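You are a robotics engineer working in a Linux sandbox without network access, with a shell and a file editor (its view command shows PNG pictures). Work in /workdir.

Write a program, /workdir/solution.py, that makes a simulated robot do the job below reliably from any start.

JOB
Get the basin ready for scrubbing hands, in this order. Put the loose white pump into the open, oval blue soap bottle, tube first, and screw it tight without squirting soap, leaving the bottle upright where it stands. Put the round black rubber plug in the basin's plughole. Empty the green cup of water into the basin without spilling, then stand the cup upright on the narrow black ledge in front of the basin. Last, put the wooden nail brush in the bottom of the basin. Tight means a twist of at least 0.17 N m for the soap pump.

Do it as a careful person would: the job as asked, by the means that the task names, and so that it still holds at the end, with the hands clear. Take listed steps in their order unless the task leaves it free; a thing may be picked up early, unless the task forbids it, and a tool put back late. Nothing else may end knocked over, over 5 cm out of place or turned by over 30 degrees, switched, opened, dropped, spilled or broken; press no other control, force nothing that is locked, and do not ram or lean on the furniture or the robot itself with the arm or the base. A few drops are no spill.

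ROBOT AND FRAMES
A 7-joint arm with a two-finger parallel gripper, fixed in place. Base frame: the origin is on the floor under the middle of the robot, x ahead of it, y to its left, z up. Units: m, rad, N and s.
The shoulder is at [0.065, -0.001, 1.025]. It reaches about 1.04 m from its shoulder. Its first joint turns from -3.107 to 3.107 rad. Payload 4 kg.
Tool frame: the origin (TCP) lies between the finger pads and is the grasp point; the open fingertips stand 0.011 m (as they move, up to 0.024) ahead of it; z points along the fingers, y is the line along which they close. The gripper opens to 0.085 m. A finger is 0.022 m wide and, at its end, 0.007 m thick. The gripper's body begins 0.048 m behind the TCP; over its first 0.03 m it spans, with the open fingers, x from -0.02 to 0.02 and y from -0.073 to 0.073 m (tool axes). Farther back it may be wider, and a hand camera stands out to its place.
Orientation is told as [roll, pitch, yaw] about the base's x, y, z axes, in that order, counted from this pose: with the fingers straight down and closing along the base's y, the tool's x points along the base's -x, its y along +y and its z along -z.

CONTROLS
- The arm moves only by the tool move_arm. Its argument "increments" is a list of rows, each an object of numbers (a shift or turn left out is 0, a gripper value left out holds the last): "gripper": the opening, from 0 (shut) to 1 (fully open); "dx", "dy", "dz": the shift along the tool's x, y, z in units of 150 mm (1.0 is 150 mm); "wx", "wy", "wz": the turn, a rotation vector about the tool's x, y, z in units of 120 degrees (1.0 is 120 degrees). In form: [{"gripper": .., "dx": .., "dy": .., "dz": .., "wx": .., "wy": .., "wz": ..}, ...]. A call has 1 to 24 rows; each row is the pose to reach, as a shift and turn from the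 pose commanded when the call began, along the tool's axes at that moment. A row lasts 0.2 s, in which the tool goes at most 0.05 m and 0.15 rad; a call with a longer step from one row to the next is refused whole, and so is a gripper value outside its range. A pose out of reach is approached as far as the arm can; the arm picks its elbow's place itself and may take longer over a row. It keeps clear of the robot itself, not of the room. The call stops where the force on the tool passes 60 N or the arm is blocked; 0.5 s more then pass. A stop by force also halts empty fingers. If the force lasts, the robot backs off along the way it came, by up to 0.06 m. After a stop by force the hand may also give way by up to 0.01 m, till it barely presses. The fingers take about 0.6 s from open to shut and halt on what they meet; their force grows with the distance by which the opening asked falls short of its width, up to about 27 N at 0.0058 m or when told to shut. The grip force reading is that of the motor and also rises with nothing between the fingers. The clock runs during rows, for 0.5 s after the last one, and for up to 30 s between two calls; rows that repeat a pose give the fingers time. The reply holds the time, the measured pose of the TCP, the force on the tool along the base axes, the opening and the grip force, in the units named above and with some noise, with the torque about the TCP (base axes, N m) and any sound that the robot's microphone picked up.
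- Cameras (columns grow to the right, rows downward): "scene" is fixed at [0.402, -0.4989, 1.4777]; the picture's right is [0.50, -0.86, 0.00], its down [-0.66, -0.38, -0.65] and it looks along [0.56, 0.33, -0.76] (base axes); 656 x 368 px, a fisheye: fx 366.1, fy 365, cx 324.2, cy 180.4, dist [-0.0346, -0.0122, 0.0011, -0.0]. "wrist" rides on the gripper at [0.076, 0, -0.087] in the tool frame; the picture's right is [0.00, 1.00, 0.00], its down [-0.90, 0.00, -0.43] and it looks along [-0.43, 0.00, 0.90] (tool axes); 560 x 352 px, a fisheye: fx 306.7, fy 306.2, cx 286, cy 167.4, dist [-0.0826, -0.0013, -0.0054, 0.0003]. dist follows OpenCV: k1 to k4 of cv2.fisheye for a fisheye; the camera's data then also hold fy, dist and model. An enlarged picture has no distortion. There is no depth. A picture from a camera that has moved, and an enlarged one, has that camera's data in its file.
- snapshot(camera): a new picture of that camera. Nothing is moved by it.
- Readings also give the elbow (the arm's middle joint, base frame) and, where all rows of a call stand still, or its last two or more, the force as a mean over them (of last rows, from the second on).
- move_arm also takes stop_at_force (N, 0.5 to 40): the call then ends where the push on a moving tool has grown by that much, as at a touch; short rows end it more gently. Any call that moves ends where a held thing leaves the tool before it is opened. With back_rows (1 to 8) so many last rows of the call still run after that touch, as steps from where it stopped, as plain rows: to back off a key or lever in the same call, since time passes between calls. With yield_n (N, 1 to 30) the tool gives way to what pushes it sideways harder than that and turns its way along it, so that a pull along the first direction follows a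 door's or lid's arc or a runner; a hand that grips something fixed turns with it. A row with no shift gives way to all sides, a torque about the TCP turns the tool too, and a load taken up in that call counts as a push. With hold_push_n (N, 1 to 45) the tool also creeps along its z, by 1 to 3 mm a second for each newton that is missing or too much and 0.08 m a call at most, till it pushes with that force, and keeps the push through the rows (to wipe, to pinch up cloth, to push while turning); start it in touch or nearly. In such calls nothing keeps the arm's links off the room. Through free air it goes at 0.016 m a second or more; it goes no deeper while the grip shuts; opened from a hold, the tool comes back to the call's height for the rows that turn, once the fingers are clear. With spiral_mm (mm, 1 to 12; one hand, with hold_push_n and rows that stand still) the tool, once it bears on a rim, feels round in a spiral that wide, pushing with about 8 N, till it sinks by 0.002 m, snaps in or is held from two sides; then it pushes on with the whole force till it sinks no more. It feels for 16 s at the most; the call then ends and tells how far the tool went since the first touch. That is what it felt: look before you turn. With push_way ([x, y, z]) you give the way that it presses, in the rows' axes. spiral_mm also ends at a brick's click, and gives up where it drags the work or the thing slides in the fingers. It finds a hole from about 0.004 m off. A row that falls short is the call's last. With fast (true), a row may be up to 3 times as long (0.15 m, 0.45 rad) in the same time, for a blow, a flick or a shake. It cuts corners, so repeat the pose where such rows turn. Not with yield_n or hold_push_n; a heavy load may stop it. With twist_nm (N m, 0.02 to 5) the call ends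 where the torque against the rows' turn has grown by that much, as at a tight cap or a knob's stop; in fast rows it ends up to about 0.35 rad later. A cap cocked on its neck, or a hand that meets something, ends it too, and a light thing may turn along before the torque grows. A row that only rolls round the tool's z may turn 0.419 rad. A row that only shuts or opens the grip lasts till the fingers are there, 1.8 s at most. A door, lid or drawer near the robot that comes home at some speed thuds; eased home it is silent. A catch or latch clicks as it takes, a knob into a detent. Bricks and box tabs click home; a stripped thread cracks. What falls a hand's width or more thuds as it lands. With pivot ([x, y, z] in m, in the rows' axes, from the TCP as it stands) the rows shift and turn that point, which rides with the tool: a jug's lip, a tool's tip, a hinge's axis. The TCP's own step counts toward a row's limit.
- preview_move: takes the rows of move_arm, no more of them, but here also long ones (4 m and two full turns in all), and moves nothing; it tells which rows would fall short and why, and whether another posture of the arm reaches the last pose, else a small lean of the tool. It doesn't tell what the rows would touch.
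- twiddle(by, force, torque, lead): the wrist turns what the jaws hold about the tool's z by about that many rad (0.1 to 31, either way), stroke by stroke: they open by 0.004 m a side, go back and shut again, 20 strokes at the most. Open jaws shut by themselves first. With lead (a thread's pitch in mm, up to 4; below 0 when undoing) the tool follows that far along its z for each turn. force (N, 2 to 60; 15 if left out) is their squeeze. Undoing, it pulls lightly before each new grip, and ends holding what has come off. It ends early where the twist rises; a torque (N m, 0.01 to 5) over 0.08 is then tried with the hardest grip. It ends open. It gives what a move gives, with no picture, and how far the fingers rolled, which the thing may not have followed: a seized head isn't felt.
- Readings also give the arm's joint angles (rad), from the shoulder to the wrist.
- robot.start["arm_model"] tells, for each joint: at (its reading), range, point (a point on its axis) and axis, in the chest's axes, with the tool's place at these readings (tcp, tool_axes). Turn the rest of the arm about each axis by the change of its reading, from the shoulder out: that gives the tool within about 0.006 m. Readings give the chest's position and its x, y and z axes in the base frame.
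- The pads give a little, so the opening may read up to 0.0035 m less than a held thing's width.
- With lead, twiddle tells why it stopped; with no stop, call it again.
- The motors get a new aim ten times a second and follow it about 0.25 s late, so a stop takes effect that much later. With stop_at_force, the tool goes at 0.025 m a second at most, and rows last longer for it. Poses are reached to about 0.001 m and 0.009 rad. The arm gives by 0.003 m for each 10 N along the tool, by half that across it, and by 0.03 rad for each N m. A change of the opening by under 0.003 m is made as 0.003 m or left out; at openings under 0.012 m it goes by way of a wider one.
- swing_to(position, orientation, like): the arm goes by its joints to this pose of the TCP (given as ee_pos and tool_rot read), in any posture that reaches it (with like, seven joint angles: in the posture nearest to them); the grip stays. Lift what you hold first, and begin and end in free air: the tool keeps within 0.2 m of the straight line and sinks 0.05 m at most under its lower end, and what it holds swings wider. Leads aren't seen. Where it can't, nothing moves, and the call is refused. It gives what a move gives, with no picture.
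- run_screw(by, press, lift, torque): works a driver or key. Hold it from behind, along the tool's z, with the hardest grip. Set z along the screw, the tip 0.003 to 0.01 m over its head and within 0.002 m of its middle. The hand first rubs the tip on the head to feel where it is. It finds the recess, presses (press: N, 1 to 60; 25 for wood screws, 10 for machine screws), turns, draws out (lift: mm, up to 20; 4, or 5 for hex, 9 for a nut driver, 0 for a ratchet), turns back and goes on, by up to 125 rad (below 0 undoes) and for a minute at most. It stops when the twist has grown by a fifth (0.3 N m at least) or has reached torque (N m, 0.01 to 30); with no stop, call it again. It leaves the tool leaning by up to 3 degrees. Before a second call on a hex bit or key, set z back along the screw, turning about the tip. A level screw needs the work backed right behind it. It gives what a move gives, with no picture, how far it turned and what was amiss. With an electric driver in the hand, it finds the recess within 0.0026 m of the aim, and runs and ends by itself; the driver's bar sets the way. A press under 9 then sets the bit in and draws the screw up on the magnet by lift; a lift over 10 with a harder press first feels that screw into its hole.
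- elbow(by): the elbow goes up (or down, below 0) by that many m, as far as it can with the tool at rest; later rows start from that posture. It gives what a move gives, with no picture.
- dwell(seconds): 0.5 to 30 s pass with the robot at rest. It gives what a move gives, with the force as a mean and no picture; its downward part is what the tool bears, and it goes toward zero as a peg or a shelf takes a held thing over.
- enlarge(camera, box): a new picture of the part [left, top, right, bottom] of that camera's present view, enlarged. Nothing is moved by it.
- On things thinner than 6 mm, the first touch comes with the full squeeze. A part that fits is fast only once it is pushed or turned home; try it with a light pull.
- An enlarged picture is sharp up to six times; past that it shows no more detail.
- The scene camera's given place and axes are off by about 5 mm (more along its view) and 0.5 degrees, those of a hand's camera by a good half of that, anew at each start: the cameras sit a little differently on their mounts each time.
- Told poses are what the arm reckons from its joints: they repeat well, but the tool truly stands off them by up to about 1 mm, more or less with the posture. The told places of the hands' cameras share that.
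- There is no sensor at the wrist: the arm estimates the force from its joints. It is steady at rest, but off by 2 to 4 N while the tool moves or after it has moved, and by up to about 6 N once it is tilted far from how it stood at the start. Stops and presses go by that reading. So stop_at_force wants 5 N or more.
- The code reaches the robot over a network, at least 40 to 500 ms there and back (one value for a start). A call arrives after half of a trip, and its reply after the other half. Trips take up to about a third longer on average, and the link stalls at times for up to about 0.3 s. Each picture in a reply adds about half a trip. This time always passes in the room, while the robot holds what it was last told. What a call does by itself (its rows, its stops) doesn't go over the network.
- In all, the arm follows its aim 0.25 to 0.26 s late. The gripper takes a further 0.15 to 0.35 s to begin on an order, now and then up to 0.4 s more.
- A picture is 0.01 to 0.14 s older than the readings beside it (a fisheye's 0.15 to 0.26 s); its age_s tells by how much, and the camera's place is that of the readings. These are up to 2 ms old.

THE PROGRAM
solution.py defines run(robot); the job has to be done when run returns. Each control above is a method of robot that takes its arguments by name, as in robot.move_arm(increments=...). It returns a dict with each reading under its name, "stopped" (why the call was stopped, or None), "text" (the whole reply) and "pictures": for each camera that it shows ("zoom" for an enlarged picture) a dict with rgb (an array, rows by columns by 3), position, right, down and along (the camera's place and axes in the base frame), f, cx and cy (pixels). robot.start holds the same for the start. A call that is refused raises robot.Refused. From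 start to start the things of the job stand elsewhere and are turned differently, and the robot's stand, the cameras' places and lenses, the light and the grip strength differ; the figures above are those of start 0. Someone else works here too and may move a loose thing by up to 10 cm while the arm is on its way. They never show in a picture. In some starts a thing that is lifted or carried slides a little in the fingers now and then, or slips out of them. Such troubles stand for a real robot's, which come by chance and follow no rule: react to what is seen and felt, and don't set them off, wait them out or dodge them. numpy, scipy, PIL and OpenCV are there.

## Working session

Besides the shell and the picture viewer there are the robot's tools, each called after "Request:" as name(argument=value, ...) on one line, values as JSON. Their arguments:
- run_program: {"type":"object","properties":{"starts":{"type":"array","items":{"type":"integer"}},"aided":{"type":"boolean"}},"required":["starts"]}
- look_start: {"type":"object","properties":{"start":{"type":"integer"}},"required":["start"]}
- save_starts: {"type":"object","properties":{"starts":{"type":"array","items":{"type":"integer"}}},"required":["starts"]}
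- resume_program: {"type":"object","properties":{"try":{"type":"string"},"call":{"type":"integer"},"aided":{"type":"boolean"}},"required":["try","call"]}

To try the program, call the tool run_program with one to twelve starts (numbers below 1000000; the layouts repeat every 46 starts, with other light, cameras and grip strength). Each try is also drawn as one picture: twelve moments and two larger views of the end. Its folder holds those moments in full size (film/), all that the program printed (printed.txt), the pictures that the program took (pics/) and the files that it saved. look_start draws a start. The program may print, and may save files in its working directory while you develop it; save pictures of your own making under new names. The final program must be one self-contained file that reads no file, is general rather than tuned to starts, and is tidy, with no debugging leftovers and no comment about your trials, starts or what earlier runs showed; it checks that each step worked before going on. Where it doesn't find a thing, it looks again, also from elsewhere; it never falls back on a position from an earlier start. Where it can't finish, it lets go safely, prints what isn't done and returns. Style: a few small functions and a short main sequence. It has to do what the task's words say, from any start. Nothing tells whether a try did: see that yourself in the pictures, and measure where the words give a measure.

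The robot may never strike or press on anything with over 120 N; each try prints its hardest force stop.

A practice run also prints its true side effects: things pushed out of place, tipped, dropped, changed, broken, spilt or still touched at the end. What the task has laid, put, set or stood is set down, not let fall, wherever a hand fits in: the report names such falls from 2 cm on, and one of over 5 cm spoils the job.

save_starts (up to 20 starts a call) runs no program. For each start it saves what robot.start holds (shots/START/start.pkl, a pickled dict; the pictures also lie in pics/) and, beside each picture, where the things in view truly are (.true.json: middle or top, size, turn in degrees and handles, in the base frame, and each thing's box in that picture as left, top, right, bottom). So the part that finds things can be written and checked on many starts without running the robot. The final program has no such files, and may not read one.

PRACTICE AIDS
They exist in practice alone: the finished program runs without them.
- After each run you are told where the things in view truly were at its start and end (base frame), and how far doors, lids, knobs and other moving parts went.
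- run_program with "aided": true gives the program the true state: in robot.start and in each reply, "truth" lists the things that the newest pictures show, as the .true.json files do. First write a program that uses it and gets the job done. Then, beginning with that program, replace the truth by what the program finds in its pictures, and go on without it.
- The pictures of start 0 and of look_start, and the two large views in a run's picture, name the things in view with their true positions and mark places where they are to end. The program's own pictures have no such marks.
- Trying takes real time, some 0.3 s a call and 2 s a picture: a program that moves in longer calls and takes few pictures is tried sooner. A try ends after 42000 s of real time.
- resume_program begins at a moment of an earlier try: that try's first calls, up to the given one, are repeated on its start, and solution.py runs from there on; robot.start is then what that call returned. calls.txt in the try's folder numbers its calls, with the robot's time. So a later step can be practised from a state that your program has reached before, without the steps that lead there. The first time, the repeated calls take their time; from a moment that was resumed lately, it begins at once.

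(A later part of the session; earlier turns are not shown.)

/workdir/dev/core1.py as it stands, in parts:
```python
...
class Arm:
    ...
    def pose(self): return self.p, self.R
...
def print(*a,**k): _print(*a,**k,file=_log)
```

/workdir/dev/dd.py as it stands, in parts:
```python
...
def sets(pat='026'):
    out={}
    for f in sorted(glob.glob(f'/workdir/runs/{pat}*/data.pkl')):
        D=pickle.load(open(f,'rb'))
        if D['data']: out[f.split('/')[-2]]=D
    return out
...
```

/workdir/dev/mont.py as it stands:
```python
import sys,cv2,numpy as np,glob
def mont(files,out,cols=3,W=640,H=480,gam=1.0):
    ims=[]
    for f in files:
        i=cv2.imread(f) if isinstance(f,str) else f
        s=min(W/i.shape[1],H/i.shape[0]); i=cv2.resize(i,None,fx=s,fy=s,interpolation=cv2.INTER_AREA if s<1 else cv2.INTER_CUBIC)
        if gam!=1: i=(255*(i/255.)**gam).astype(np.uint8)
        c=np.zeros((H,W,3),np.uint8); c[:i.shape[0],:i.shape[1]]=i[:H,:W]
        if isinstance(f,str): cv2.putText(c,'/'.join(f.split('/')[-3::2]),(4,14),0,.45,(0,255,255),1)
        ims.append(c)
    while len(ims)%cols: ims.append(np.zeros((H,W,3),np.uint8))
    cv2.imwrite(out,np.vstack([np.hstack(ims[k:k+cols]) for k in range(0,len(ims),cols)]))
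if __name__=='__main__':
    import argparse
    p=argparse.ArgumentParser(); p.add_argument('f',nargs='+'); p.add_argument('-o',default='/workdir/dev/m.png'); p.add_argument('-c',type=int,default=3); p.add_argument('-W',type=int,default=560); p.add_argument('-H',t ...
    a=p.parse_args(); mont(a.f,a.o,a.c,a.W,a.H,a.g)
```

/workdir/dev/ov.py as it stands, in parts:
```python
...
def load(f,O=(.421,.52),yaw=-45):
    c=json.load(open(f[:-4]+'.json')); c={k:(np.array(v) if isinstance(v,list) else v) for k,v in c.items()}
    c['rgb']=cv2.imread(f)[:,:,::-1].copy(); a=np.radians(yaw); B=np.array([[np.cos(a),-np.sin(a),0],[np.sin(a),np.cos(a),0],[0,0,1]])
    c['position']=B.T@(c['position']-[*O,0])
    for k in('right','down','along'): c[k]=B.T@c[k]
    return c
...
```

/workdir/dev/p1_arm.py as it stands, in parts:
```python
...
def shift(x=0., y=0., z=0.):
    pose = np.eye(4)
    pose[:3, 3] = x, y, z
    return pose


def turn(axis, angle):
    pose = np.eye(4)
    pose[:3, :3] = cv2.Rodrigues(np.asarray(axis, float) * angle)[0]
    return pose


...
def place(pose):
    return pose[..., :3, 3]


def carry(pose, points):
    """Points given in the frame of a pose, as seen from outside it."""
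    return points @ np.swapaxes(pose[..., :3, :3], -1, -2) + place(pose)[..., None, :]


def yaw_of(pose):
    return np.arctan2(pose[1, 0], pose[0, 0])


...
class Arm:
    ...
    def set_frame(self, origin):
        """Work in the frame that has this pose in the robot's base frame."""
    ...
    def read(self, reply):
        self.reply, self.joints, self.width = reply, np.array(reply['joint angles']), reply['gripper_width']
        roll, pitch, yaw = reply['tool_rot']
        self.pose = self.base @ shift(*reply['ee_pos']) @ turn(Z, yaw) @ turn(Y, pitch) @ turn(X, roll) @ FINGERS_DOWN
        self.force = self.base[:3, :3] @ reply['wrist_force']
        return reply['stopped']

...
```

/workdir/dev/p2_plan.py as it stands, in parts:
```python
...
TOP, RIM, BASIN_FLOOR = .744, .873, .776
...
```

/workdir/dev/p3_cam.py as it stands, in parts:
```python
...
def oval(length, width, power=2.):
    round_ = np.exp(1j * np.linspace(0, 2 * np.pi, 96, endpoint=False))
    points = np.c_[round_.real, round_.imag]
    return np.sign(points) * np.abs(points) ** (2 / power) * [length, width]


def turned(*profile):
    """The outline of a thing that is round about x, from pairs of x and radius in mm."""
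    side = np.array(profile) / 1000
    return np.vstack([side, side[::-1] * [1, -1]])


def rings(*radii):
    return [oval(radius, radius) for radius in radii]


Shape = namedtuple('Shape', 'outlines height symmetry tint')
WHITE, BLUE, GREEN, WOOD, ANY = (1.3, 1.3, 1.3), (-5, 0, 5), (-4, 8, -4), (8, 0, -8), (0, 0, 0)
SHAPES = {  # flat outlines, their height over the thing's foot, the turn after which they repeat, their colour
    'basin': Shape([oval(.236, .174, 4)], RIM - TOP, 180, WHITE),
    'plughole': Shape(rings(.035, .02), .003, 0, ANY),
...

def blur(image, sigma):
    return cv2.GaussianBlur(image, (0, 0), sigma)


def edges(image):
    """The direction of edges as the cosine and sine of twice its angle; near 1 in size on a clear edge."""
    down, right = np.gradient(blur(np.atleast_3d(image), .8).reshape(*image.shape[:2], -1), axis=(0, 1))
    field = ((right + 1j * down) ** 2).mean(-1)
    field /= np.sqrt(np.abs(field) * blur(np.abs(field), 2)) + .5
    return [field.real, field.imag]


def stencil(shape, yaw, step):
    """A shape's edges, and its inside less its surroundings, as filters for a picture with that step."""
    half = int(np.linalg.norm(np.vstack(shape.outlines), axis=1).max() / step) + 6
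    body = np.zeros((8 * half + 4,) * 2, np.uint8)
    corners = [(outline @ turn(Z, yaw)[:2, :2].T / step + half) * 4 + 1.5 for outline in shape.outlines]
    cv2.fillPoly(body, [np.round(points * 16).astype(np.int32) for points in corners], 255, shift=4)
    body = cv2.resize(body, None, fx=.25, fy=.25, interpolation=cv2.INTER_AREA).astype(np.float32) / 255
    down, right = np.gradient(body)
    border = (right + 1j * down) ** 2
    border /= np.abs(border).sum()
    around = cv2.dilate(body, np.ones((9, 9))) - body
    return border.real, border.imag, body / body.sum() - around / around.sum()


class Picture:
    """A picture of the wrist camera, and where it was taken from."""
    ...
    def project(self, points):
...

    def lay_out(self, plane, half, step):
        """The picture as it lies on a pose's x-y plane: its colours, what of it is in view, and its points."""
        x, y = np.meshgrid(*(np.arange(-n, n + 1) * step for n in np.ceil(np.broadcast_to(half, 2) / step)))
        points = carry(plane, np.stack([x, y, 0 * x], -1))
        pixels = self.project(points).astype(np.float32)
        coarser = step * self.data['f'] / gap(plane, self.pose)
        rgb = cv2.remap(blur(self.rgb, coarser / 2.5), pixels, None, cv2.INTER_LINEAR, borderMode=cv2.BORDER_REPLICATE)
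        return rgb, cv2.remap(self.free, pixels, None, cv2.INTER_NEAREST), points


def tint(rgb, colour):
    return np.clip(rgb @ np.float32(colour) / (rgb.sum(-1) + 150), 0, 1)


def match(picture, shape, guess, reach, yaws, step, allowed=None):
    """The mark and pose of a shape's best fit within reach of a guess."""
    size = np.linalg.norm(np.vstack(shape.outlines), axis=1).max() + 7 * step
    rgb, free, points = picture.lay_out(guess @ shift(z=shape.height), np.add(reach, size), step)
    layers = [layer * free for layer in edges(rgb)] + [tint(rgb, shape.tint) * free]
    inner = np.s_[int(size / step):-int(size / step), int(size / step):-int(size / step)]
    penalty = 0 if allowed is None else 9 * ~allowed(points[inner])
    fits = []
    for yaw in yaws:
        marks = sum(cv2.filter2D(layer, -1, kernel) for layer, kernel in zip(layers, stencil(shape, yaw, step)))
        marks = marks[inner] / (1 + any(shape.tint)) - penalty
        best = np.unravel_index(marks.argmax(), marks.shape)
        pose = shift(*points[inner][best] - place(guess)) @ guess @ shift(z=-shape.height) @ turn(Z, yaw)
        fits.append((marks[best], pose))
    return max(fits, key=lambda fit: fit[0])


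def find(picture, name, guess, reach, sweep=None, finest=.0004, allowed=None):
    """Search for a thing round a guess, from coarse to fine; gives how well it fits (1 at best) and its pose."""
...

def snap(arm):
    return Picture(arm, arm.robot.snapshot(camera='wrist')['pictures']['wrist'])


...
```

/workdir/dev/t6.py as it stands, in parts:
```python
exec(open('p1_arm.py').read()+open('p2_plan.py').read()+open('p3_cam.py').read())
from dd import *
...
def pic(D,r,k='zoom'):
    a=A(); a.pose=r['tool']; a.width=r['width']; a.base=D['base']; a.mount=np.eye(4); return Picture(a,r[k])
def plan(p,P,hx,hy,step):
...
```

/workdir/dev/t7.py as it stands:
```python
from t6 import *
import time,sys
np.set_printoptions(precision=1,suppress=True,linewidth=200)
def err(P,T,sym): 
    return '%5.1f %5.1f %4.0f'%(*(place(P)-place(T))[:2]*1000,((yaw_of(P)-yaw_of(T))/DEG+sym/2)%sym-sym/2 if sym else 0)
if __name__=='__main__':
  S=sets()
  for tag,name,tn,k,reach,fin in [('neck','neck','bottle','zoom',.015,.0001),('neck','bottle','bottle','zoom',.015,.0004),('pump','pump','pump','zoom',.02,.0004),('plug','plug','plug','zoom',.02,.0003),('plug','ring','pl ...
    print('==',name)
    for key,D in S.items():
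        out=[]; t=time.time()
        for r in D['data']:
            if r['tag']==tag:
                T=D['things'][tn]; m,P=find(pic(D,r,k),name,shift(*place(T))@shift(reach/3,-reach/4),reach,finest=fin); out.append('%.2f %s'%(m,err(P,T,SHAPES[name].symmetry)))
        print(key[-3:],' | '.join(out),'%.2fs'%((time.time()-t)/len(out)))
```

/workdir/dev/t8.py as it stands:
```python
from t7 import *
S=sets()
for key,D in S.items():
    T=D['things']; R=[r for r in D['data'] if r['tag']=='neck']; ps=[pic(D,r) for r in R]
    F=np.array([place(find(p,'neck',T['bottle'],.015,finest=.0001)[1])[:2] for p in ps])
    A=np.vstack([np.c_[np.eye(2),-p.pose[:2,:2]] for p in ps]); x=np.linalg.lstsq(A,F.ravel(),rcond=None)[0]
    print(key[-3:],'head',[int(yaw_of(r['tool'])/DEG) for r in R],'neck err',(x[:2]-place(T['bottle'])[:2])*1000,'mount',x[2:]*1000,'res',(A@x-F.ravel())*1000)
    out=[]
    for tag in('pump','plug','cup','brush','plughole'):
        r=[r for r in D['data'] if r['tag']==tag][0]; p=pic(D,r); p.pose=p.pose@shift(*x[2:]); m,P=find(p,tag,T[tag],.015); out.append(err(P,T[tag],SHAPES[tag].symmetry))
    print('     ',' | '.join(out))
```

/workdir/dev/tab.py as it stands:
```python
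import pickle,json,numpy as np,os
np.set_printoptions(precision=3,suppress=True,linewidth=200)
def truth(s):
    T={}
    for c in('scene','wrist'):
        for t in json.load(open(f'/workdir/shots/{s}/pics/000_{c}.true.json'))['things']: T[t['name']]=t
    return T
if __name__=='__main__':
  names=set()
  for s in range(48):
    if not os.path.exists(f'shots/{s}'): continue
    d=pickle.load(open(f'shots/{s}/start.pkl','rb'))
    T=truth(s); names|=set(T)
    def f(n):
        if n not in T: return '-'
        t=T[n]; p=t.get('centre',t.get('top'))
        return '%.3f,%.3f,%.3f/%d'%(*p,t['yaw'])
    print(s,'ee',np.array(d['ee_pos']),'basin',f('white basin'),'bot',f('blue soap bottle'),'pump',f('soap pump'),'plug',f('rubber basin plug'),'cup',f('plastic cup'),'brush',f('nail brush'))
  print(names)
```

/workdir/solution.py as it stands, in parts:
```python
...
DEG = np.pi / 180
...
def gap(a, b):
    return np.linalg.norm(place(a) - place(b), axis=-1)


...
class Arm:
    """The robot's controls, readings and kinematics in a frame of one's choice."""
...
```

```bash
cd /workdir/dev && cat > t9.py <<'E'
from t7 import *
import json
from tab import truth
class R: pass
for s in range(48):
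    r=R(); r.start=pickle.load(open(f'../shots/{s}/start.pkl','rb')); a=Arm(r); p=Picture(a,r.start['pictures']['wrist']); b=truth(s)['white basin']
    T=shift(*b['centre'][:2],TOP)@turn(Z,b['yaw']*DEG); t=time.time()
    m,P=find(p,'basin',shift(*a.pose[:2,3],TOP),.65,finest=.004)
    print(s,'%.2f'%m,err(P,T,180),'%.1fs'%(time.time()-t),end=' |\n'[1+(s%4==3)])
S=sets()
for key,D in S.items():
    r=D['data'][0]; m,P=find(pic(D,r,'wrist'),'basin',shift(.01,.01,TOP),.06,12,finest=.001); print(key,'%.2f'%m,err(P,shift(z=TOP),180))
def on_counter(P):
    x,y=P[...,0],P[...,1]
    return (x>-.27)&(x<.57)&(y>np.where(x>.25,-.56,-.32))&(y<np.where(x>.2,-.06,-.13))
for key,D in S.items():
    p=pic(D,D['data'][1],'wrist'); out=[]; t=time.time()
    for n in('bottle','pump','plug','cup','brush'):
        m,P=find(p,n,shift(.15,-.31,TOP),(.42,.25),finest=.002,allowed=on_counter); out.append('%s %.2f %s'%(n,m,err(P,D['things'][n],SHAPES[n].symmetry)))
    print(key[-3:],' | '.join(out),'%.1fs'%(time.time()-t))
E
python3 t9.py
```

```text
0 0.44 -28.4 -35.1    3 0.3s|1 0.50  -3.2  -8.9   -9 0.3s|2 0.45   0.7  -5.5   -3 0.3s|3 0.36 -107.9 -920.3    0 0.3s
4 0.60   5.6  -2.7    3 0.3s|5 0.52  -3.0  -5.5    3 0.3s|6 0.55  -3.7   6.3    0 0.3s|7 0.65  -8.2  -4.1    0 0.3s
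8 0.59  -6.5  -5.7    0 0.3s|9 0.64  -7.0  -3.9    0 0.3s|10 0.57  -0.6  -4.6   -3 0.3s|11 0.66  -4.1  -0.2    0 0.3s
12 0.48   4.0  -3.0    0 0.3s|13 0.68  -8.8  -3.5    0 0.3s|14 0.46   1.6   4.5    0 0.3s|15 0.48  -7.6  -5.2   -3 0.3s
16 0.41 -24.5 -23.2   12 0.3s|17 0.52  -4.9  -2.6   -3 0.3s|18 0.60  -4.8 -10.2    0 0.3s|19 0.48  -2.0 -10.1    0 0.3s
20 0.60  -3.1  -4.8    0 0.3s|21 0.48 -32.9 -34.6    6 0.3s|22 0.34 -14.4 -1009.7    0 0.3s|23 0.52  -6.3  -4.9    0 0.3s
24 0.50  -2.5   1.7   -3 0.3s|25 0.54  -6.2  -3.9    0 0.4s|26 0.48   3.8   0.3    3 0.5s|27 0.46  -2.3 -14.8    0 0.5s
28 0.53  -5.1  -8.3    0 0.3s|29 0.58  -9.4  -8.5   -3 0.3s|30 0.53  -1.6  -4.0   -3 0.3s|31 0.45  -4.2   3.4   -3 0.7s
32 0.52 -25.7 -19.5    9 0.3s|33 0.34 -59.7 -12.2    3 0.3s|34 0.60  -9.0  -2.6   -3 0.3s|35 0.51   7.1  -3.5   -3 0.3s
36 0.53 -20.7 -22.0    9 0.3s|37 0.66  -7.5  -6.6   -3 0.3s|38 0.49  45.5 -48.4  -90 0.3s|39 0.39 -344.8 -682.2    0 0.3s
40 0.45 -33.7 -32.2    6 0.3s|41 0.61  -3.0  -4.6    0 0.3s|42 0.54  -8.3  -2.3    0 0.3s|43 0.60  -9.8  -4.6   -3 0.3s
44 0.49  41.6 -50.0  -90 0.3s|45 0.48 -24.8 -32.1    6 0.3s|46 0.49  -1.6  -8.1    0 0.3s|47 0.72  -3.3  -9.0    0 0.3s
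026_start100 0.62   0.8   2.1    0
026_start105 0.72  -0.5   0.8    0
026_start110 0.76  -3.1   2.1    0
026_start115 0.69   2.1   2.1    0
026_start120 0.69   3.4  -0.5    0
026_start125 0.71   2.1  -1.8    0
026_start135 0.55  -0.5   7.4    0
026_start140 0.52   0.8   4.8    0
026_start145 0.74  -0.5  -3.1    0
100 bottle 0.58 -10.4  -0.6    6 | pump 0.69  -1.1   2.6    1 | plug 1.05  -1.5   2.4    0 | cup 0.50  -1.4   3.6    0 | brush 0.90  -2.2   2.7    1 4.1s
105 bottle 0.58 -10.4  -2.3    6 | pump 0.71  -0.3   2.8    1 | plug 1.25  -1.6   1.8    0 | cup 0.77  -3.4  -0.6    0 | brush 0.83  -1.0   1.6   -1 3.3s
110 bottle 0.52 -13.8  -0.6    0 | pump 0.74  -2.8   2.1    1 | plug 1.20  -2.9   1.5    0 | cup 0.75  -2.8  -0.5    0 | brush 0.68  -4.3   2.1    1 3.7s
115 bottle 0.56  -8.6  -0.6    0 | pump 0.73   2.1   2.6    1 | plug 1.17   1.0   1.6    0 | cup 0.33  -1.7   2.1    0 | brush 0.74   5.5   0.6   -4 3.8s
120 bottle 0.64 -10.4  -2.3    6 | pump 0.76  -0.1   0.6    1 | plug 1.19   0.9   0.1    0 | cup 0.68   2.9  -0.2    0 | brush 0.87  -0.1   0.6   -2 4.2s
125 bottle 0.55  -9.6  -1.6    0 | pump 0.74   0.6  -0.1    1 | plug 1.14   0.9   0.2    0 | cup 0.73   2.0   0.1    0 | brush 0.82  -1.1  -1.9   -1 4.2s
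135 bottle 0.58 -13.8   1.1    6 | pump 0.67  -3.5   6.1    1 | plug 1.16  -3.4   4.9    0 | cup 0.34  -2.5   6.0    0 | brush 0.80  -6.0   4.0    2 3.5s
140 bottle 0.56  -7.9   0.1    6 | pump 0.73   2.1   2.6    1 | plug 1.28   3.5   3.2    0 | cup 0.34   4.1   0.8    0 | brush 0.77  -0.9   3.4    2 4.2s
145 bottle 0.58 -13.3  -3.6    6 | pump 0.74  -2.5   0.2    1 | plug 1.24  -1.6  -0.9    0 | cup 0.50  -3.0  -1.9    0 | brush 0.82  -3.9   0.3    0 3.6s
```

```bash
cd /workdir/dev && python3 -c "
from mont import mont
mont([f'../shots/{s}/pics/000_{c}.png' for g in((3,22,33,38),(39,44,21,16)) for c in('wrist','scene') for s in g],'m.png',4,420,264)"; python3 - <<'E'
import pickle,numpy as np
np.set_printoptions(precision=2,suppress=True)
for s in (3,22,33,38,39,44,21,16,0,1,2):
    d=pickle.load(open(f'/workdir/shots/{s}/start.pkl','rb'))['pictures']['scene']; print(s,np.array(d['position']),np.array(d['along']))
E
```

```text
3 [0.4  0.5  1.48] [-0.28 -0.66 -0.7 ]
22 [0.4  0.5  1.48] [-0.15  0.01 -0.99]
33 [0.22 0.5  1.48] [-0.02 -0.3  -0.95]
38 [0.22 0.5  1.48] [ 0.57 -0.44 -0.7 ]
39 [0.4  0.5  1.48] [-0.34 -0.25 -0.91]
44 [ 0.4  -0.5   1.48] [-0.47  0.88 -0.02]
21 [ 0.4  -0.5   1.32] [ 0.29  0.46 -0.84]
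16 [ 0.22 -0.5   1.48] [ 0.49  0.34 -0.8 ]
0 [ 0.4  -0.5   1.48] [ 0.56  0.33 -0.76]
1 [ 0.4  -0.5   1.32] [-0.55  0.83 -0.02]
2 [ 0.05 -0.5   1.32] [ 0.28  0.71 -0.64]
```

View /workdir/dev/m.png

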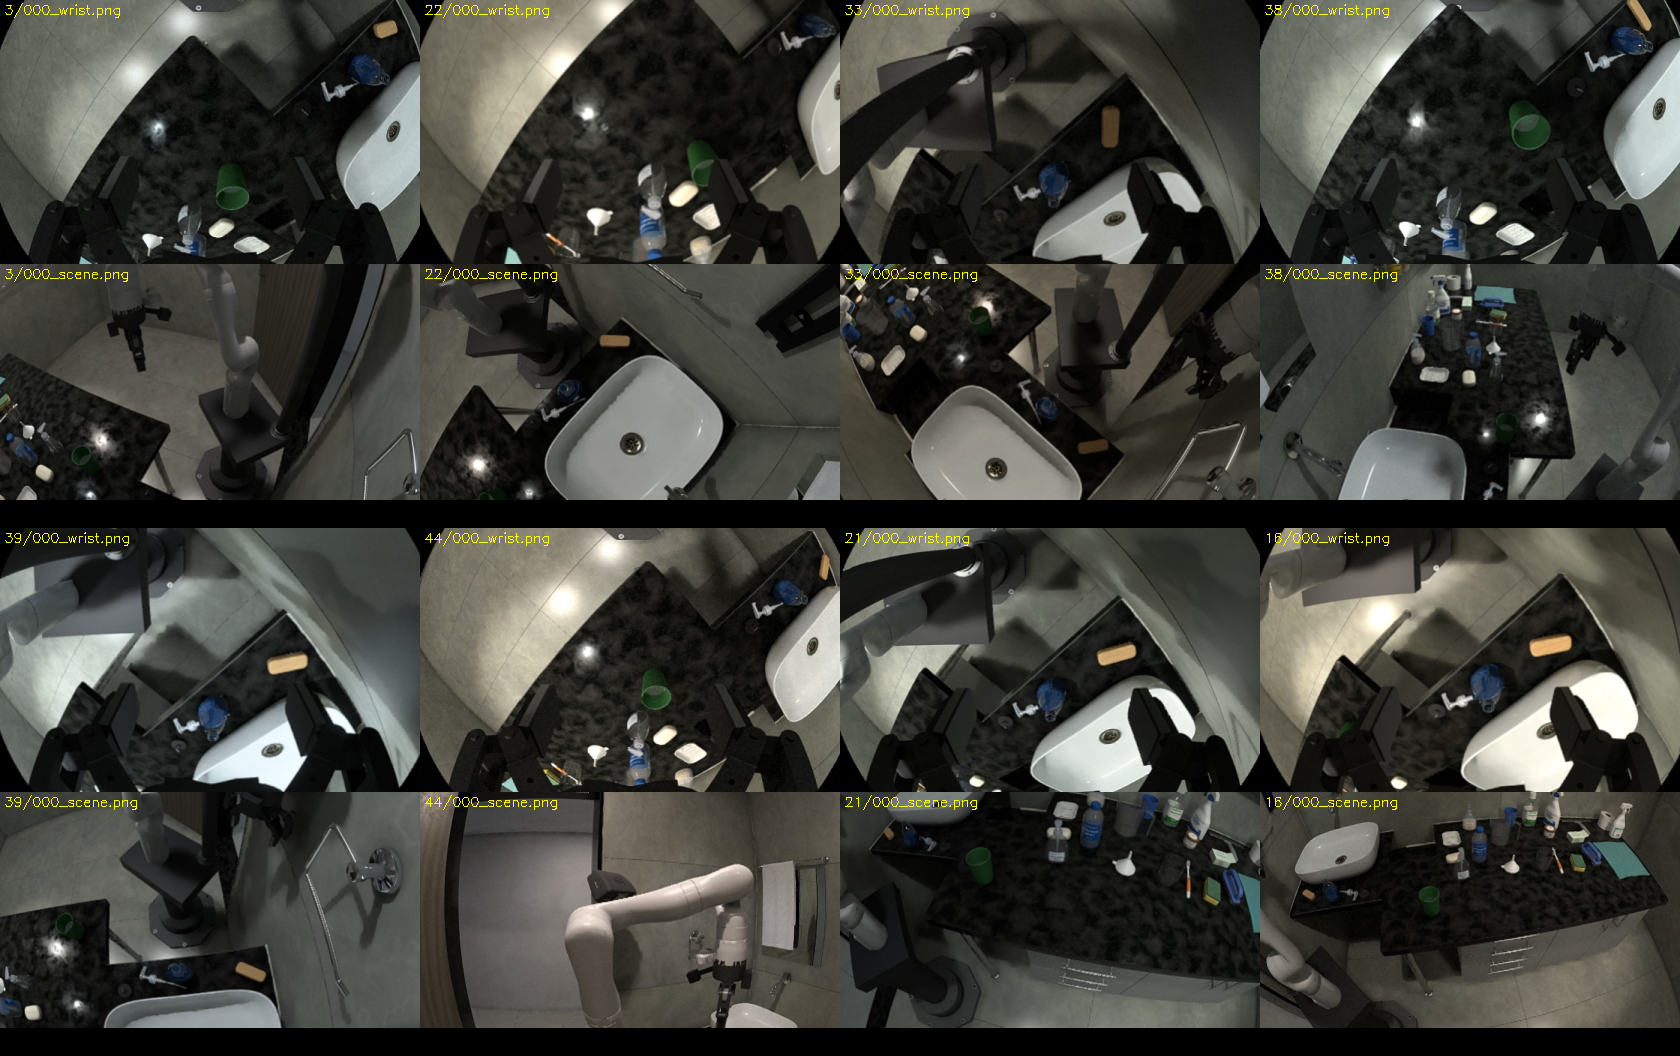

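```bash
cd /workdir/dev && cat > t10.py <<'E'
from t7 import *
from tab import truth
class R: pass
D=sets()['026_start105']
ims=[plan(pic(D,D['data'][1],'wrist'),shift(.3,-.3,TOP),.7,.4,.00165)]
for s in (3,22,44):
    r=R(); r.start=pickle.load(open(f'../shots/{s}/start.pkl','rb')); a=Arm(r); b=truth(s)['white basin']; a.set_frame(shift(*b['centre'][:2])@turn(Z,b['yaw']*DEG))
    ims.append(plan(Picture(a,r.start['pictures']['wrist']),shift(.3,-.3,TOP),.7,.4,.00165))
mont(ims,'m.png',2,850,486)
E
python3 t10.py
```

```text
(no output)
```

View /workdir/dev/m.png

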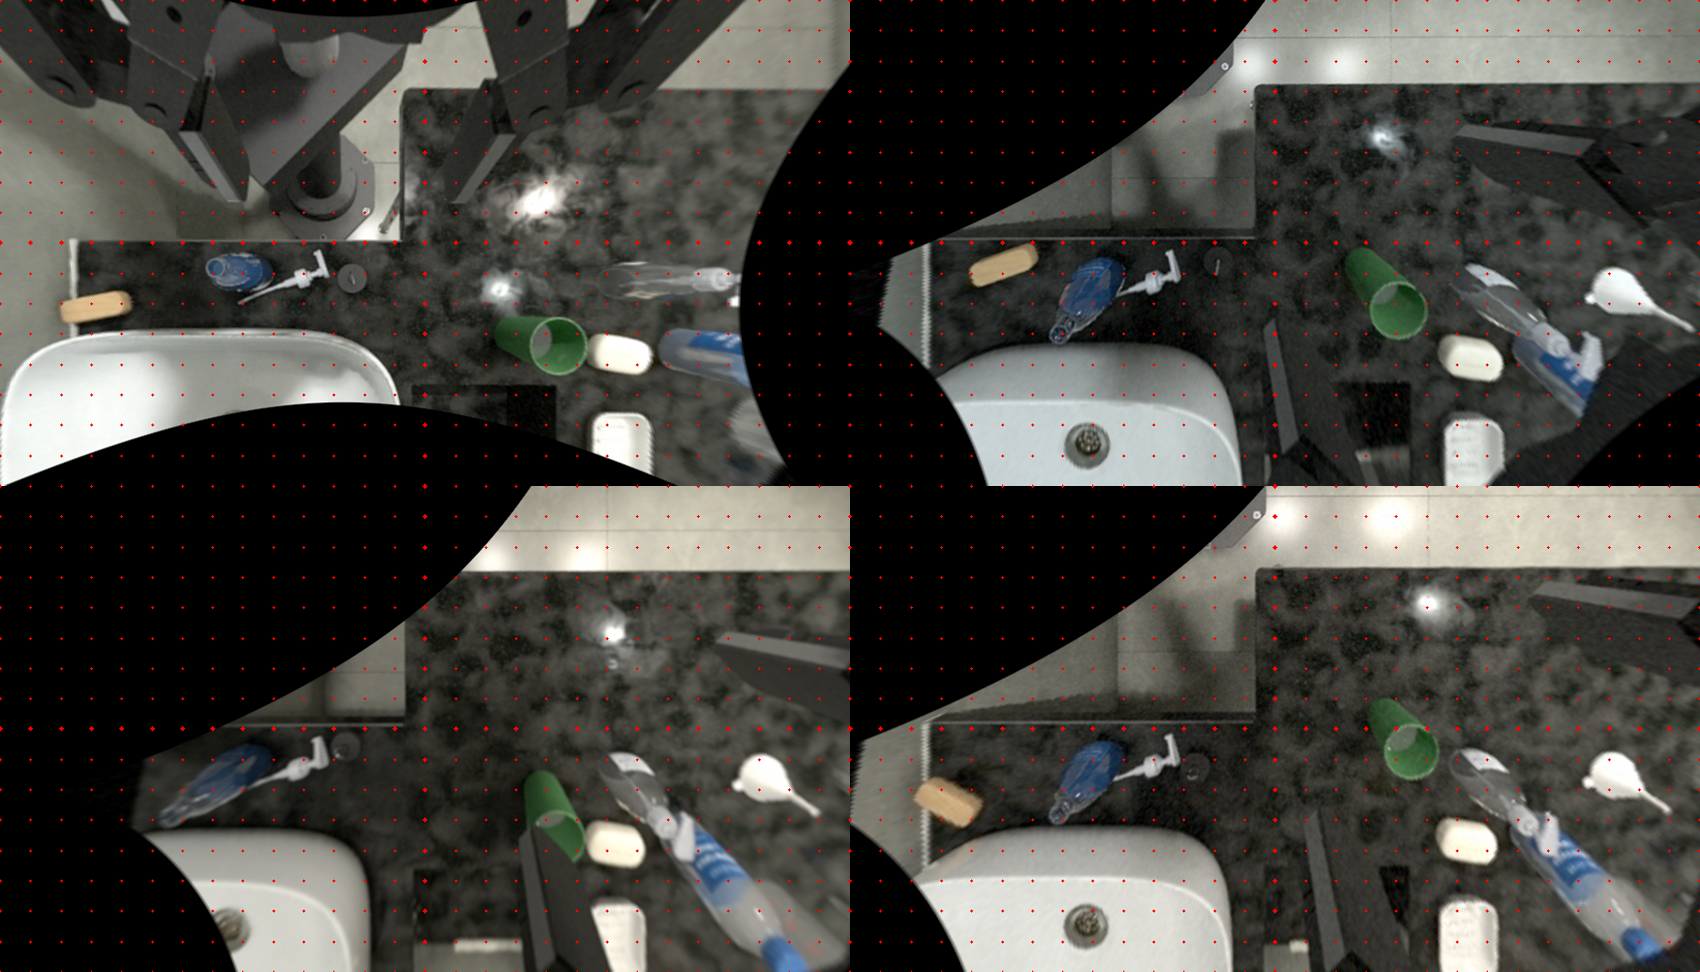

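```bash
cd /workdir/dev && python3 - <<'E'
s=open('p3_cam.py').read()
s=s.replace("""WHITE, BLUE, GREEN, WOOD, ANY = (1.3, 1.3, 1.3), (-5, 0, 5), (-4, 8, -4), (8, 0, -8), (0, 0, 0)
""","""WHITE, DARK, ANY = (1.3, 1.3, 1.3, 0), (-1, -1, -1, 300), (0, 0, 0, 0)
BLUE, GREEN, WOOD = (-5, 0, 5, 0), (-4, 8, -4, 0), (8, 0, -8, 0)
COUNTER = np.array([(-.275, -.305), (.265, -.305), (.265, -.557), (.7, -.557), (.7, -.1), (.25, -.1), (.17, -.145),
                    (-.275, -.14)])
""").replace("""    'basin': Shape(""","""    'counter': Shape([COUNTER - COUNTER[1]], 0, 360, DARK),
    'basin': Shape(""").replace("np.clip(rgb @ np.float32(colour) / (rgb.sum(-1) + 150), 0, 1)","np.clip((rgb @ np.float32(colour[:3]) + colour[3]) / (rgb.sum(-1) + 150), 0, 1)")
open('p3_cam.py','w').write(s)
E
cat > t9.py <<'E'
from t7 import *
import json
from tab import truth
class R: pass
for s in range(48):
    r=R(); r.start=pickle.load(open(f'../shots/{s}/start.pkl','rb')); a=Arm(r); p=Picture(a,r.start['pictures']['wrist']); b=truth(s)['white basin']
    T=shift(*b['centre'][:2],TOP)@turn(Z,b['yaw']*DEG); t=time.time()
    m,P=find(p,'counter',shift(*a.pose[:2,3],TOP),.6,finest=.004); P=P@shift(*-COUNTER[1])
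    print(s,'%.2f'%m,err(P,T,360),'%.1fs'%(time.time()-t),end=' |\n'[1+(s%4==3)])
E
python3 t9.py
```

```text
0 0.34 -11.6  16.0   -1 0.8s|1 0.40  -6.5   1.6    0 0.7s|2 0.26  28.3  20.2    1 0.7s|3 0.40   5.1  -3.6   -1 0.7s
4 0.27 567.4 -749.4 -136 0.7s|5 0.29 -233.5 -756.3  174 0.7s|6 0.45  -0.7   2.8   -1 0.7s|7 0.46  -0.4  16.3    0 0.7s
8 0.47 -10.3   8.4   -0 0.7s|9 0.50 -21.9  16.9    0 0.7s|10 0.50  -5.0   3.3   -1 0.7s|11 0.47 -16.4  13.9   -0 0.7s
12 0.44  -5.3  14.0   -1 0.7s|13 0.43  -3.3   1.4    0 0.8s|14 0.19 349.4 -1338.0  177 0.7s|15 0.43 -10.0   4.2    0 0.7s
16 0.37 -16.5  16.7   -1 0.7s|17 0.48  -8.9   7.9   -1 0.7s|18 0.47 -11.3   8.8   -1 0.7s|19 0.45  -0.8  -3.0   -1 0.8s
20 0.23 -171.2 850.2   80 0.9s|21 0.32 -206.9 -791.7  178 0.8s|22 0.39  14.9  -1.6   -2 0.9s|23 0.46  -9.0   7.3   -0 0.7s
24 0.47  -1.4   6.2   -1 0.8s|25 0.42   5.6  -2.8   -1 0.7s|26 0.36 -205.5 -784.3  178 0.8s|27 0.42  -7.9  11.8   -1 0.8s
28 0.34 -193.5 -799.0 -180 0.8s|29 0.43 -13.6   6.3   -1 0.7s|30 0.42  -2.9   1.9   -2 0.7s|31 0.44  -7.1   9.4   -1 0.8s
32 0.34 -202.0 -794.2  179 0.7s|33 0.28 -521.1 -741.1  148 0.7s|34 0.48  -9.4   9.9   -1 0.8s|35 0.45  -6.3   5.6   -1 0.8s
36 0.34 -200.9 -795.8  179 0.8s|37 0.49  -8.2   5.3   -1 0.8s|38 0.35 -12.6  22.3   -2 0.8s|39 0.32 -26.7  21.7    0 0.8s
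40 0.34   3.3  -4.0   -1 0.8s|41 0.46 -18.0  15.4    0 0.8s|42 0.47  -3.4   0.8   -1 0.8s|43 0.47 -10.5   5.2    0 0.7s
44 0.33 -35.2 -11.3    2 0.7s|45 0.39 -14.1  18.1   -1 0.7s|46 0.43  -9.6  14.4    0 0.7s|47 0.29 197.5 -1137.9  179 0.8s
```

```bash
cd /workdir/dev && python3 - <<'E'
s=open('p3_cam.py').read()
a=s.index("Shape = namedtuple"); b=s.index("def blur(")
s=s[:a]+'''Part = namedtuple('Part', 'outlines height tint')  # flat outlines, their height over the thing's foot, their colour
WHITE, DARK, ANY = (1.3, 1.3, 1.3, 0), (-1, -1, -1, 300), (0, 0, 0, 0)
BLUE, GREEN, WOOD = (-5, 0, 5, 0), (-4, 8, -4, 0), (8, 0, -8, 0)
COUNTER = np.array([(-.275, -.305), (.265, -.305), (.265, -.557), (.7, -.557), (.7, -.1), (.25, -.1), (.17, -.145),
                    (-.275, -.14)])
BASIN = Part([oval(.236, .174, 4)], RIM - TOP, WHITE)
SHAPES = {  # the turn in degrees after which a thing looks the same, and its parts
    'washstand': (360, BASIN, Part([COUNTER], 0, DARK)),
    'basin': (180, BASIN),
    'plughole': (0, Part(rings(.035, .02), .003, ANY)),
    'bottle': (180, Part([oval(.041, .029)], .037, BLUE)),
    'neck': (0, Part(rings(.0113, .0097), .122, ANY)),
    'pump': (360, Part([turned((-77, 10), (-69, 10), (-69, 6.3), (-59.5, 6.3), (-59.5, 3.8), (-50, 3.8), (-50, 7.5),
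                               (-44, 7.5), (-44, 14.2), (-26, 14.2), (-26, 5.7), (-7, 5.7), (-1, 3), (7, 2.8),
                               (7, 2.1), (50, 2.1))], .0145, WHITE)),
    'spout': (360, Part([turned((-11, 7), (-8, 10.5), (8, 10.5), (34, 3.5))], .158, WHITE)),
    'plug': (0, Part(rings(.0235), .012, ANY)),
    'ring': (180, Part([oval(.0095, .0015, 4)], .034, WHITE)),
    'cup': (0, Part(rings(.037), .1, GREEN)),
    'brush': (180, Part([oval(.047, .018, 7)], .03, WOOD))}


def extent(part):
    return np.linalg.norm(np.vstack(part.outlines), axis=1).max()


'''+s[b:]
s=s.replace('''def stencil(shape, yaw, step):
    """A shape's edges''','''def stencil(part, yaw, step):
    """A part's edges''').replace("int(np.linalg.norm(np.vstack(shape.outlines), axis=1).max() / step) + 6","int(extent(part) / step) + 6").replace("for outline in shape.outlines]","for outline in part.outlines]")
a=s.index("def match("); b=s.index("def snap(")
s=s[:a]+'''def match(picture, part, guess, reach, yaws, step):
    """How well a part fits (1 at best), for each yaw and each place within reach of a guess."""
    margin = int(extent(part) / step) + 7
    rgb, free, _ = picture.lay_out(guess @ shift(z=part.height), reach + margin, step)
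    layers = [layer * free for layer in (*edges(rgb), tint(rgb, part.tint))]
    marks = [sum(cv2.filter2D(layer, -1, kernel) for layer, kernel in zip(layers, stencil(part, yaw, step)))
             for yaw in yaws]
    return np.array(marks)[:, margin:-margin, margin:-margin] / (1 + any(part.tint))


def find(picture, name, guess, reach, sweep=180, finest=.0004, allowed=None):
    """Search for a thing round a guess, from coarse to fine; gives how well it fits and its pose."""
    symmetry, *parts = SHAPES[name]
    step, spin = extent(parts[0]) / 24, 6 * DEG
    reach, turns = np.ceil(np.broadcast_to(reach, 2) / step), min(sweep, symmetry // 2) // 6
    while True:
        yaws = np.arange(-turns, turns + 1) * spin
        marks = np.mean([match(picture, part, guess, reach, yaws, step) for part in parts], axis=0)
        points = lattice(guess, reach, step)
        if allowed:
            marks -= ~allowed(points)
        best = np.unravel_index(marks.argmax(), marks.shape)
        guess = shift(*points[best[1:]] - place(guess)) @ guess @ turn(Z, yaws[best[0]])
        if step < 1.4 * max(finest, gap(guess @ shift(z=parts[0].height), picture.pose) / picture.data['f']):
            return marks[best], guess
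        step, spin, reach, turns = step / 2, spin / 2, np.array([4, 4]), min(turns, 3)


'''+s[b:]
s=s.replace('''        x, y = np.meshgrid(*(np.arange(-n, n + 1) * step for n in np.ceil(np.broadcast_to(half, 2) / step)))
        points = carry(plane, np.stack([x, y, 0 * x], -1))
        pixels = self.project(points).astype(np.float32)''','''        pixels = self.project(lattice(plane, reach, step)).astype(np.float32)''').replace("def lay_out(self, plane, half, step)","def lay_out(self, plane, reach, step)").replace("cv2.INTER_NEAREST), points","cv2.INTER_NEAREST)").replace("its colours, what of it is in view, and its points","its colours, and what of it is in view").replace("rgb, free, _ =","rgb, free =")
s=s.replace('''def blur(''','''def lattice(plane, reach, step):
    """Points on a pose's x-y plane, so many steps to either side along x and y."""
    x, y = np.meshgrid(*(np.arange(-count, count + 1) * step for count in reach))
    return carry(plane, np.stack([x, y, 0 * x], -1))


def blur(''')
open('p3_cam.py','w').write(s)
E
sed -i "s/find(p,'counter',shift(\*a.pose\[:2,3\],TOP),.6,finest=.004); P=P@shift(\*-COUNTER\[1\])/find(p,'washstand',shift(*a.pose[:2,3],TOP),.75,finest=.004)/" t9.py; sed -i 's/SHAPES\[\([a-z]*\)\].symmetry/SHAPES[\1][0]/g' t7.py t8.py; python3 t9.py
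```

```text
0 0.26 -228.1 -770.5  177 2.4s|1 0.44  -2.8  -1.9    0 2.4s|2 0.37  -1.1  -5.6    0 2.3s|3 0.35   1.5  -7.0    0 2.3s
4 0.48   1.7   0.9    0 2.4s|5 0.49  -2.1  -1.1    0 2.4s|6 0.50  -4.5   3.2    0 2.5s|7 0.53  -2.9  -4.1    0 2.4s
8 0.50  -6.9  -1.4    0 2.4s|9 0.55  -7.4   0.4    0 2.4s|10 0.50  -0.6  -4.6    0 2.4s|11 0.57  -1.0   0.2    0 2.4s
12 0.46   4.4   3.2    0 2.4s|13 0.53  -5.3  -3.9    0 2.4s|14 0.35  -1.9  -6.0    0 2.5s|15 0.45  -6.8   1.3    0 2.4s
16 0.35  -1.6  -6.8    0 2.5s|17 0.47  -6.1  -2.6    0 2.5s|18 0.50  -2.1  -6.7    0 2.3s|19 0.44  -3.2 -10.2    0 2.4s
20 0.40  -3.5  -4.4    0 2.5s|21 0.30 -223.7 -792.3  177 2.5s|22 0.23   3.5 -991.8 -180 2.5s|23 0.43  -3.2  -4.5    0 2.9s
24 0.46  -2.9   5.9    0 2.7s|25 0.45  -4.2  -7.5    0 2.6s|26 0.42   2.4   4.0    0 2.5s|27 0.39   5.1  -6.4    0 2.8s
28 0.46  -1.6  -5.6    0 2.4s|29 0.49  -5.5  -5.0    0 2.4s|30 0.44   1.5  -3.6    0 2.4s|31 0.43  -0.7  -0.5    0 2.4s
32 0.47  -4.3  -4.8    0 2.3s|33 0.25  -0.6   3.0    0 2.3s|34 0.52  -5.9  -2.2    0 2.4s|35 0.45   3.2  -7.0    0 2.4s
36 0.47  -2.8  -5.3    0 2.3s|37 0.53  -8.0  -2.3    0 2.4s|38 0.29 -76.9 -933.4  177 2.4s|39 0.23 -222.1 -786.3  177 2.3s
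40 0.35  -1.9  -1.5    0 2.4s|41 0.54  -0.3  -1.1    0 2.4s|42 0.50  -5.6   1.2    0 2.3s|43 0.53  -7.1  -1.1    0 2.3s
44 0.43  -4.6 -13.4    0 2.3s|45 0.38   3.1  -5.8    0 2.3s|46 0.39   5.4  -4.2    0 2.3s|47 0.54   0.6  -5.5    0 2.4s
```

```bash
cd /workdir/dev && python3 - <<'E'
s=open('p3_cam.py').read()
s=s.replace("marks -= ~allowed(points)","marks -= ~allowed(points[..., 0], points[..., 1], yaw_of(guess) + yaws[:, None, None])")
open('p3_cam.py','w').write(s)
E
cat > t9.py <<'E'
from t7 import *
import json
from tab import truth
class R: pass
def facing(x,y,yaw):
    return np.hypot(x+.65*np.sin(yaw),y-.65*np.cos(yaw))<.35
L=[(s,pickle.load(open(f'../shots/{s}/start.pkl','rb')),truth(s)['white basin']) for s in range(48)]+[(k[-3:],D['start'],D['true']['basin']) for k,D in sets().items()]
for i,(s,st,b) in enumerate(L):
    r=R(); r.start=st; a=Arm(r); p=Picture(a,r.start['pictures']['wrist'])
    T=shift(*b['centre'][:2],TOP)@turn(Z,b['yaw']*DEG); t=time.time()
    m,P=find(p,'washstand',shift(z=TOP),1,finest=.004,allowed=facing)
    print(s,'%.2f'%m,err(P,T,360),'%.1fs'%(time.time()-t),end=' |\n'[1+(i%4==3)])
E
python3 t9.py
```

```text
0 0.35   3.0  -3.6    0 2.7s|1 0.44  -1.0  -1.7    0 2.6s|2 0.37  -0.1  -4.5    0 2.6s|3 0.35   0.1  -5.9    0 2.6s
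4 0.49   4.5   0.3    0 2.7s|5 0.49  -6.0  -3.1    0 2.6s|6 0.49  -6.0   2.3    0 2.6s|7 0.53  -5.2  -1.8    0 2.6s
8 0.50  -4.9   0.3    0 2.6s|9 0.55  -6.0  -0.1    0 2.6s|10 0.50   1.0  -6.7    0 2.7s|11 0.57  -2.1   1.0    0 2.6s
12 0.46   4.5  -0.1    0 2.6s|13 0.53  -4.9   0.8    0 2.6s|14 0.35  -1.4  -7.0    0 2.7s|15 0.45  -6.8  -0.1    0 2.7s
16 0.36   0.4  -3.6    0 2.6s|17 0.49  -2.9  -2.1    0 2.5s|18 0.50  -5.3  -7.1    0 2.5s|19 0.44  -6.0  -6.3    0 2.5s
20 0.40  -2.5  -5.2    0 2.5s|21 0.39  -5.5  -6.3    0 2.5s|22 0.26   0.6  -7.9    0 2.3s|23 0.44  -4.9   0.3    0 2.3s
24 0.47  -2.1   7.7    0 2.2s|25 0.45  -4.9  -7.5    0 2.2s|26 0.44   1.4   0.3    0 2.3s|27 0.39   4.9  -7.1    0 2.2s
28 0.45  -5.3  -3.5    0 2.2s|29 0.48  -9.1  -6.7    0 2.2s|30 0.44   0.6  -3.6    0 2.4s|31 0.43   1.0   3.8    0 2.5s
32 0.47  -6.0  -3.1    0 2.5s|33 0.25   2.5   4.2    0 2.5s|34 0.53  -4.9   0.3    0 2.5s|35 0.45   4.1  -6.6    0 2.3s
36 0.47  -4.5  -6.6    0 2.3s|37 0.53  -8.0  -3.2    0 2.5s|38 0.37  -3.3  -7.1    0 2.2s|39 0.21 -25.1  19.1    0 2.3s
40 0.36  -2.1  -3.6    0 2.4s|41 0.54  -1.4  -3.6    0 2.4s|42 0.50  -4.9   0.3    0 2.4s|43 0.52  -4.9  -2.1    0 2.6s
44 0.44  -2.9 -10.0    0 2.5s|45 0.38   1.4  -2.7    0 2.4s|46 0.39   5.2  -3.5    0 3.0s|47 0.55  -1.4  -6.0    0 2.6s
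100 0.51  -4.9   0.3    0 2.7s|105 0.45  -1.4  -7.0    0 2.6s|110 0.48  -1.4  -3.6    0 2.5s|115 0.28  -4.5  -3.2    0 2.5s
120 0.48   2.5  -0.1    0 2.5s|125 0.52   6.0   3.4    0 2.5s|135 0.45  -4.9  -3.1    0 2.5s|140 0.35  -3.2   5.6    0 2.6s
145 0.52   0.1  -7.1    0 2.7s|
```

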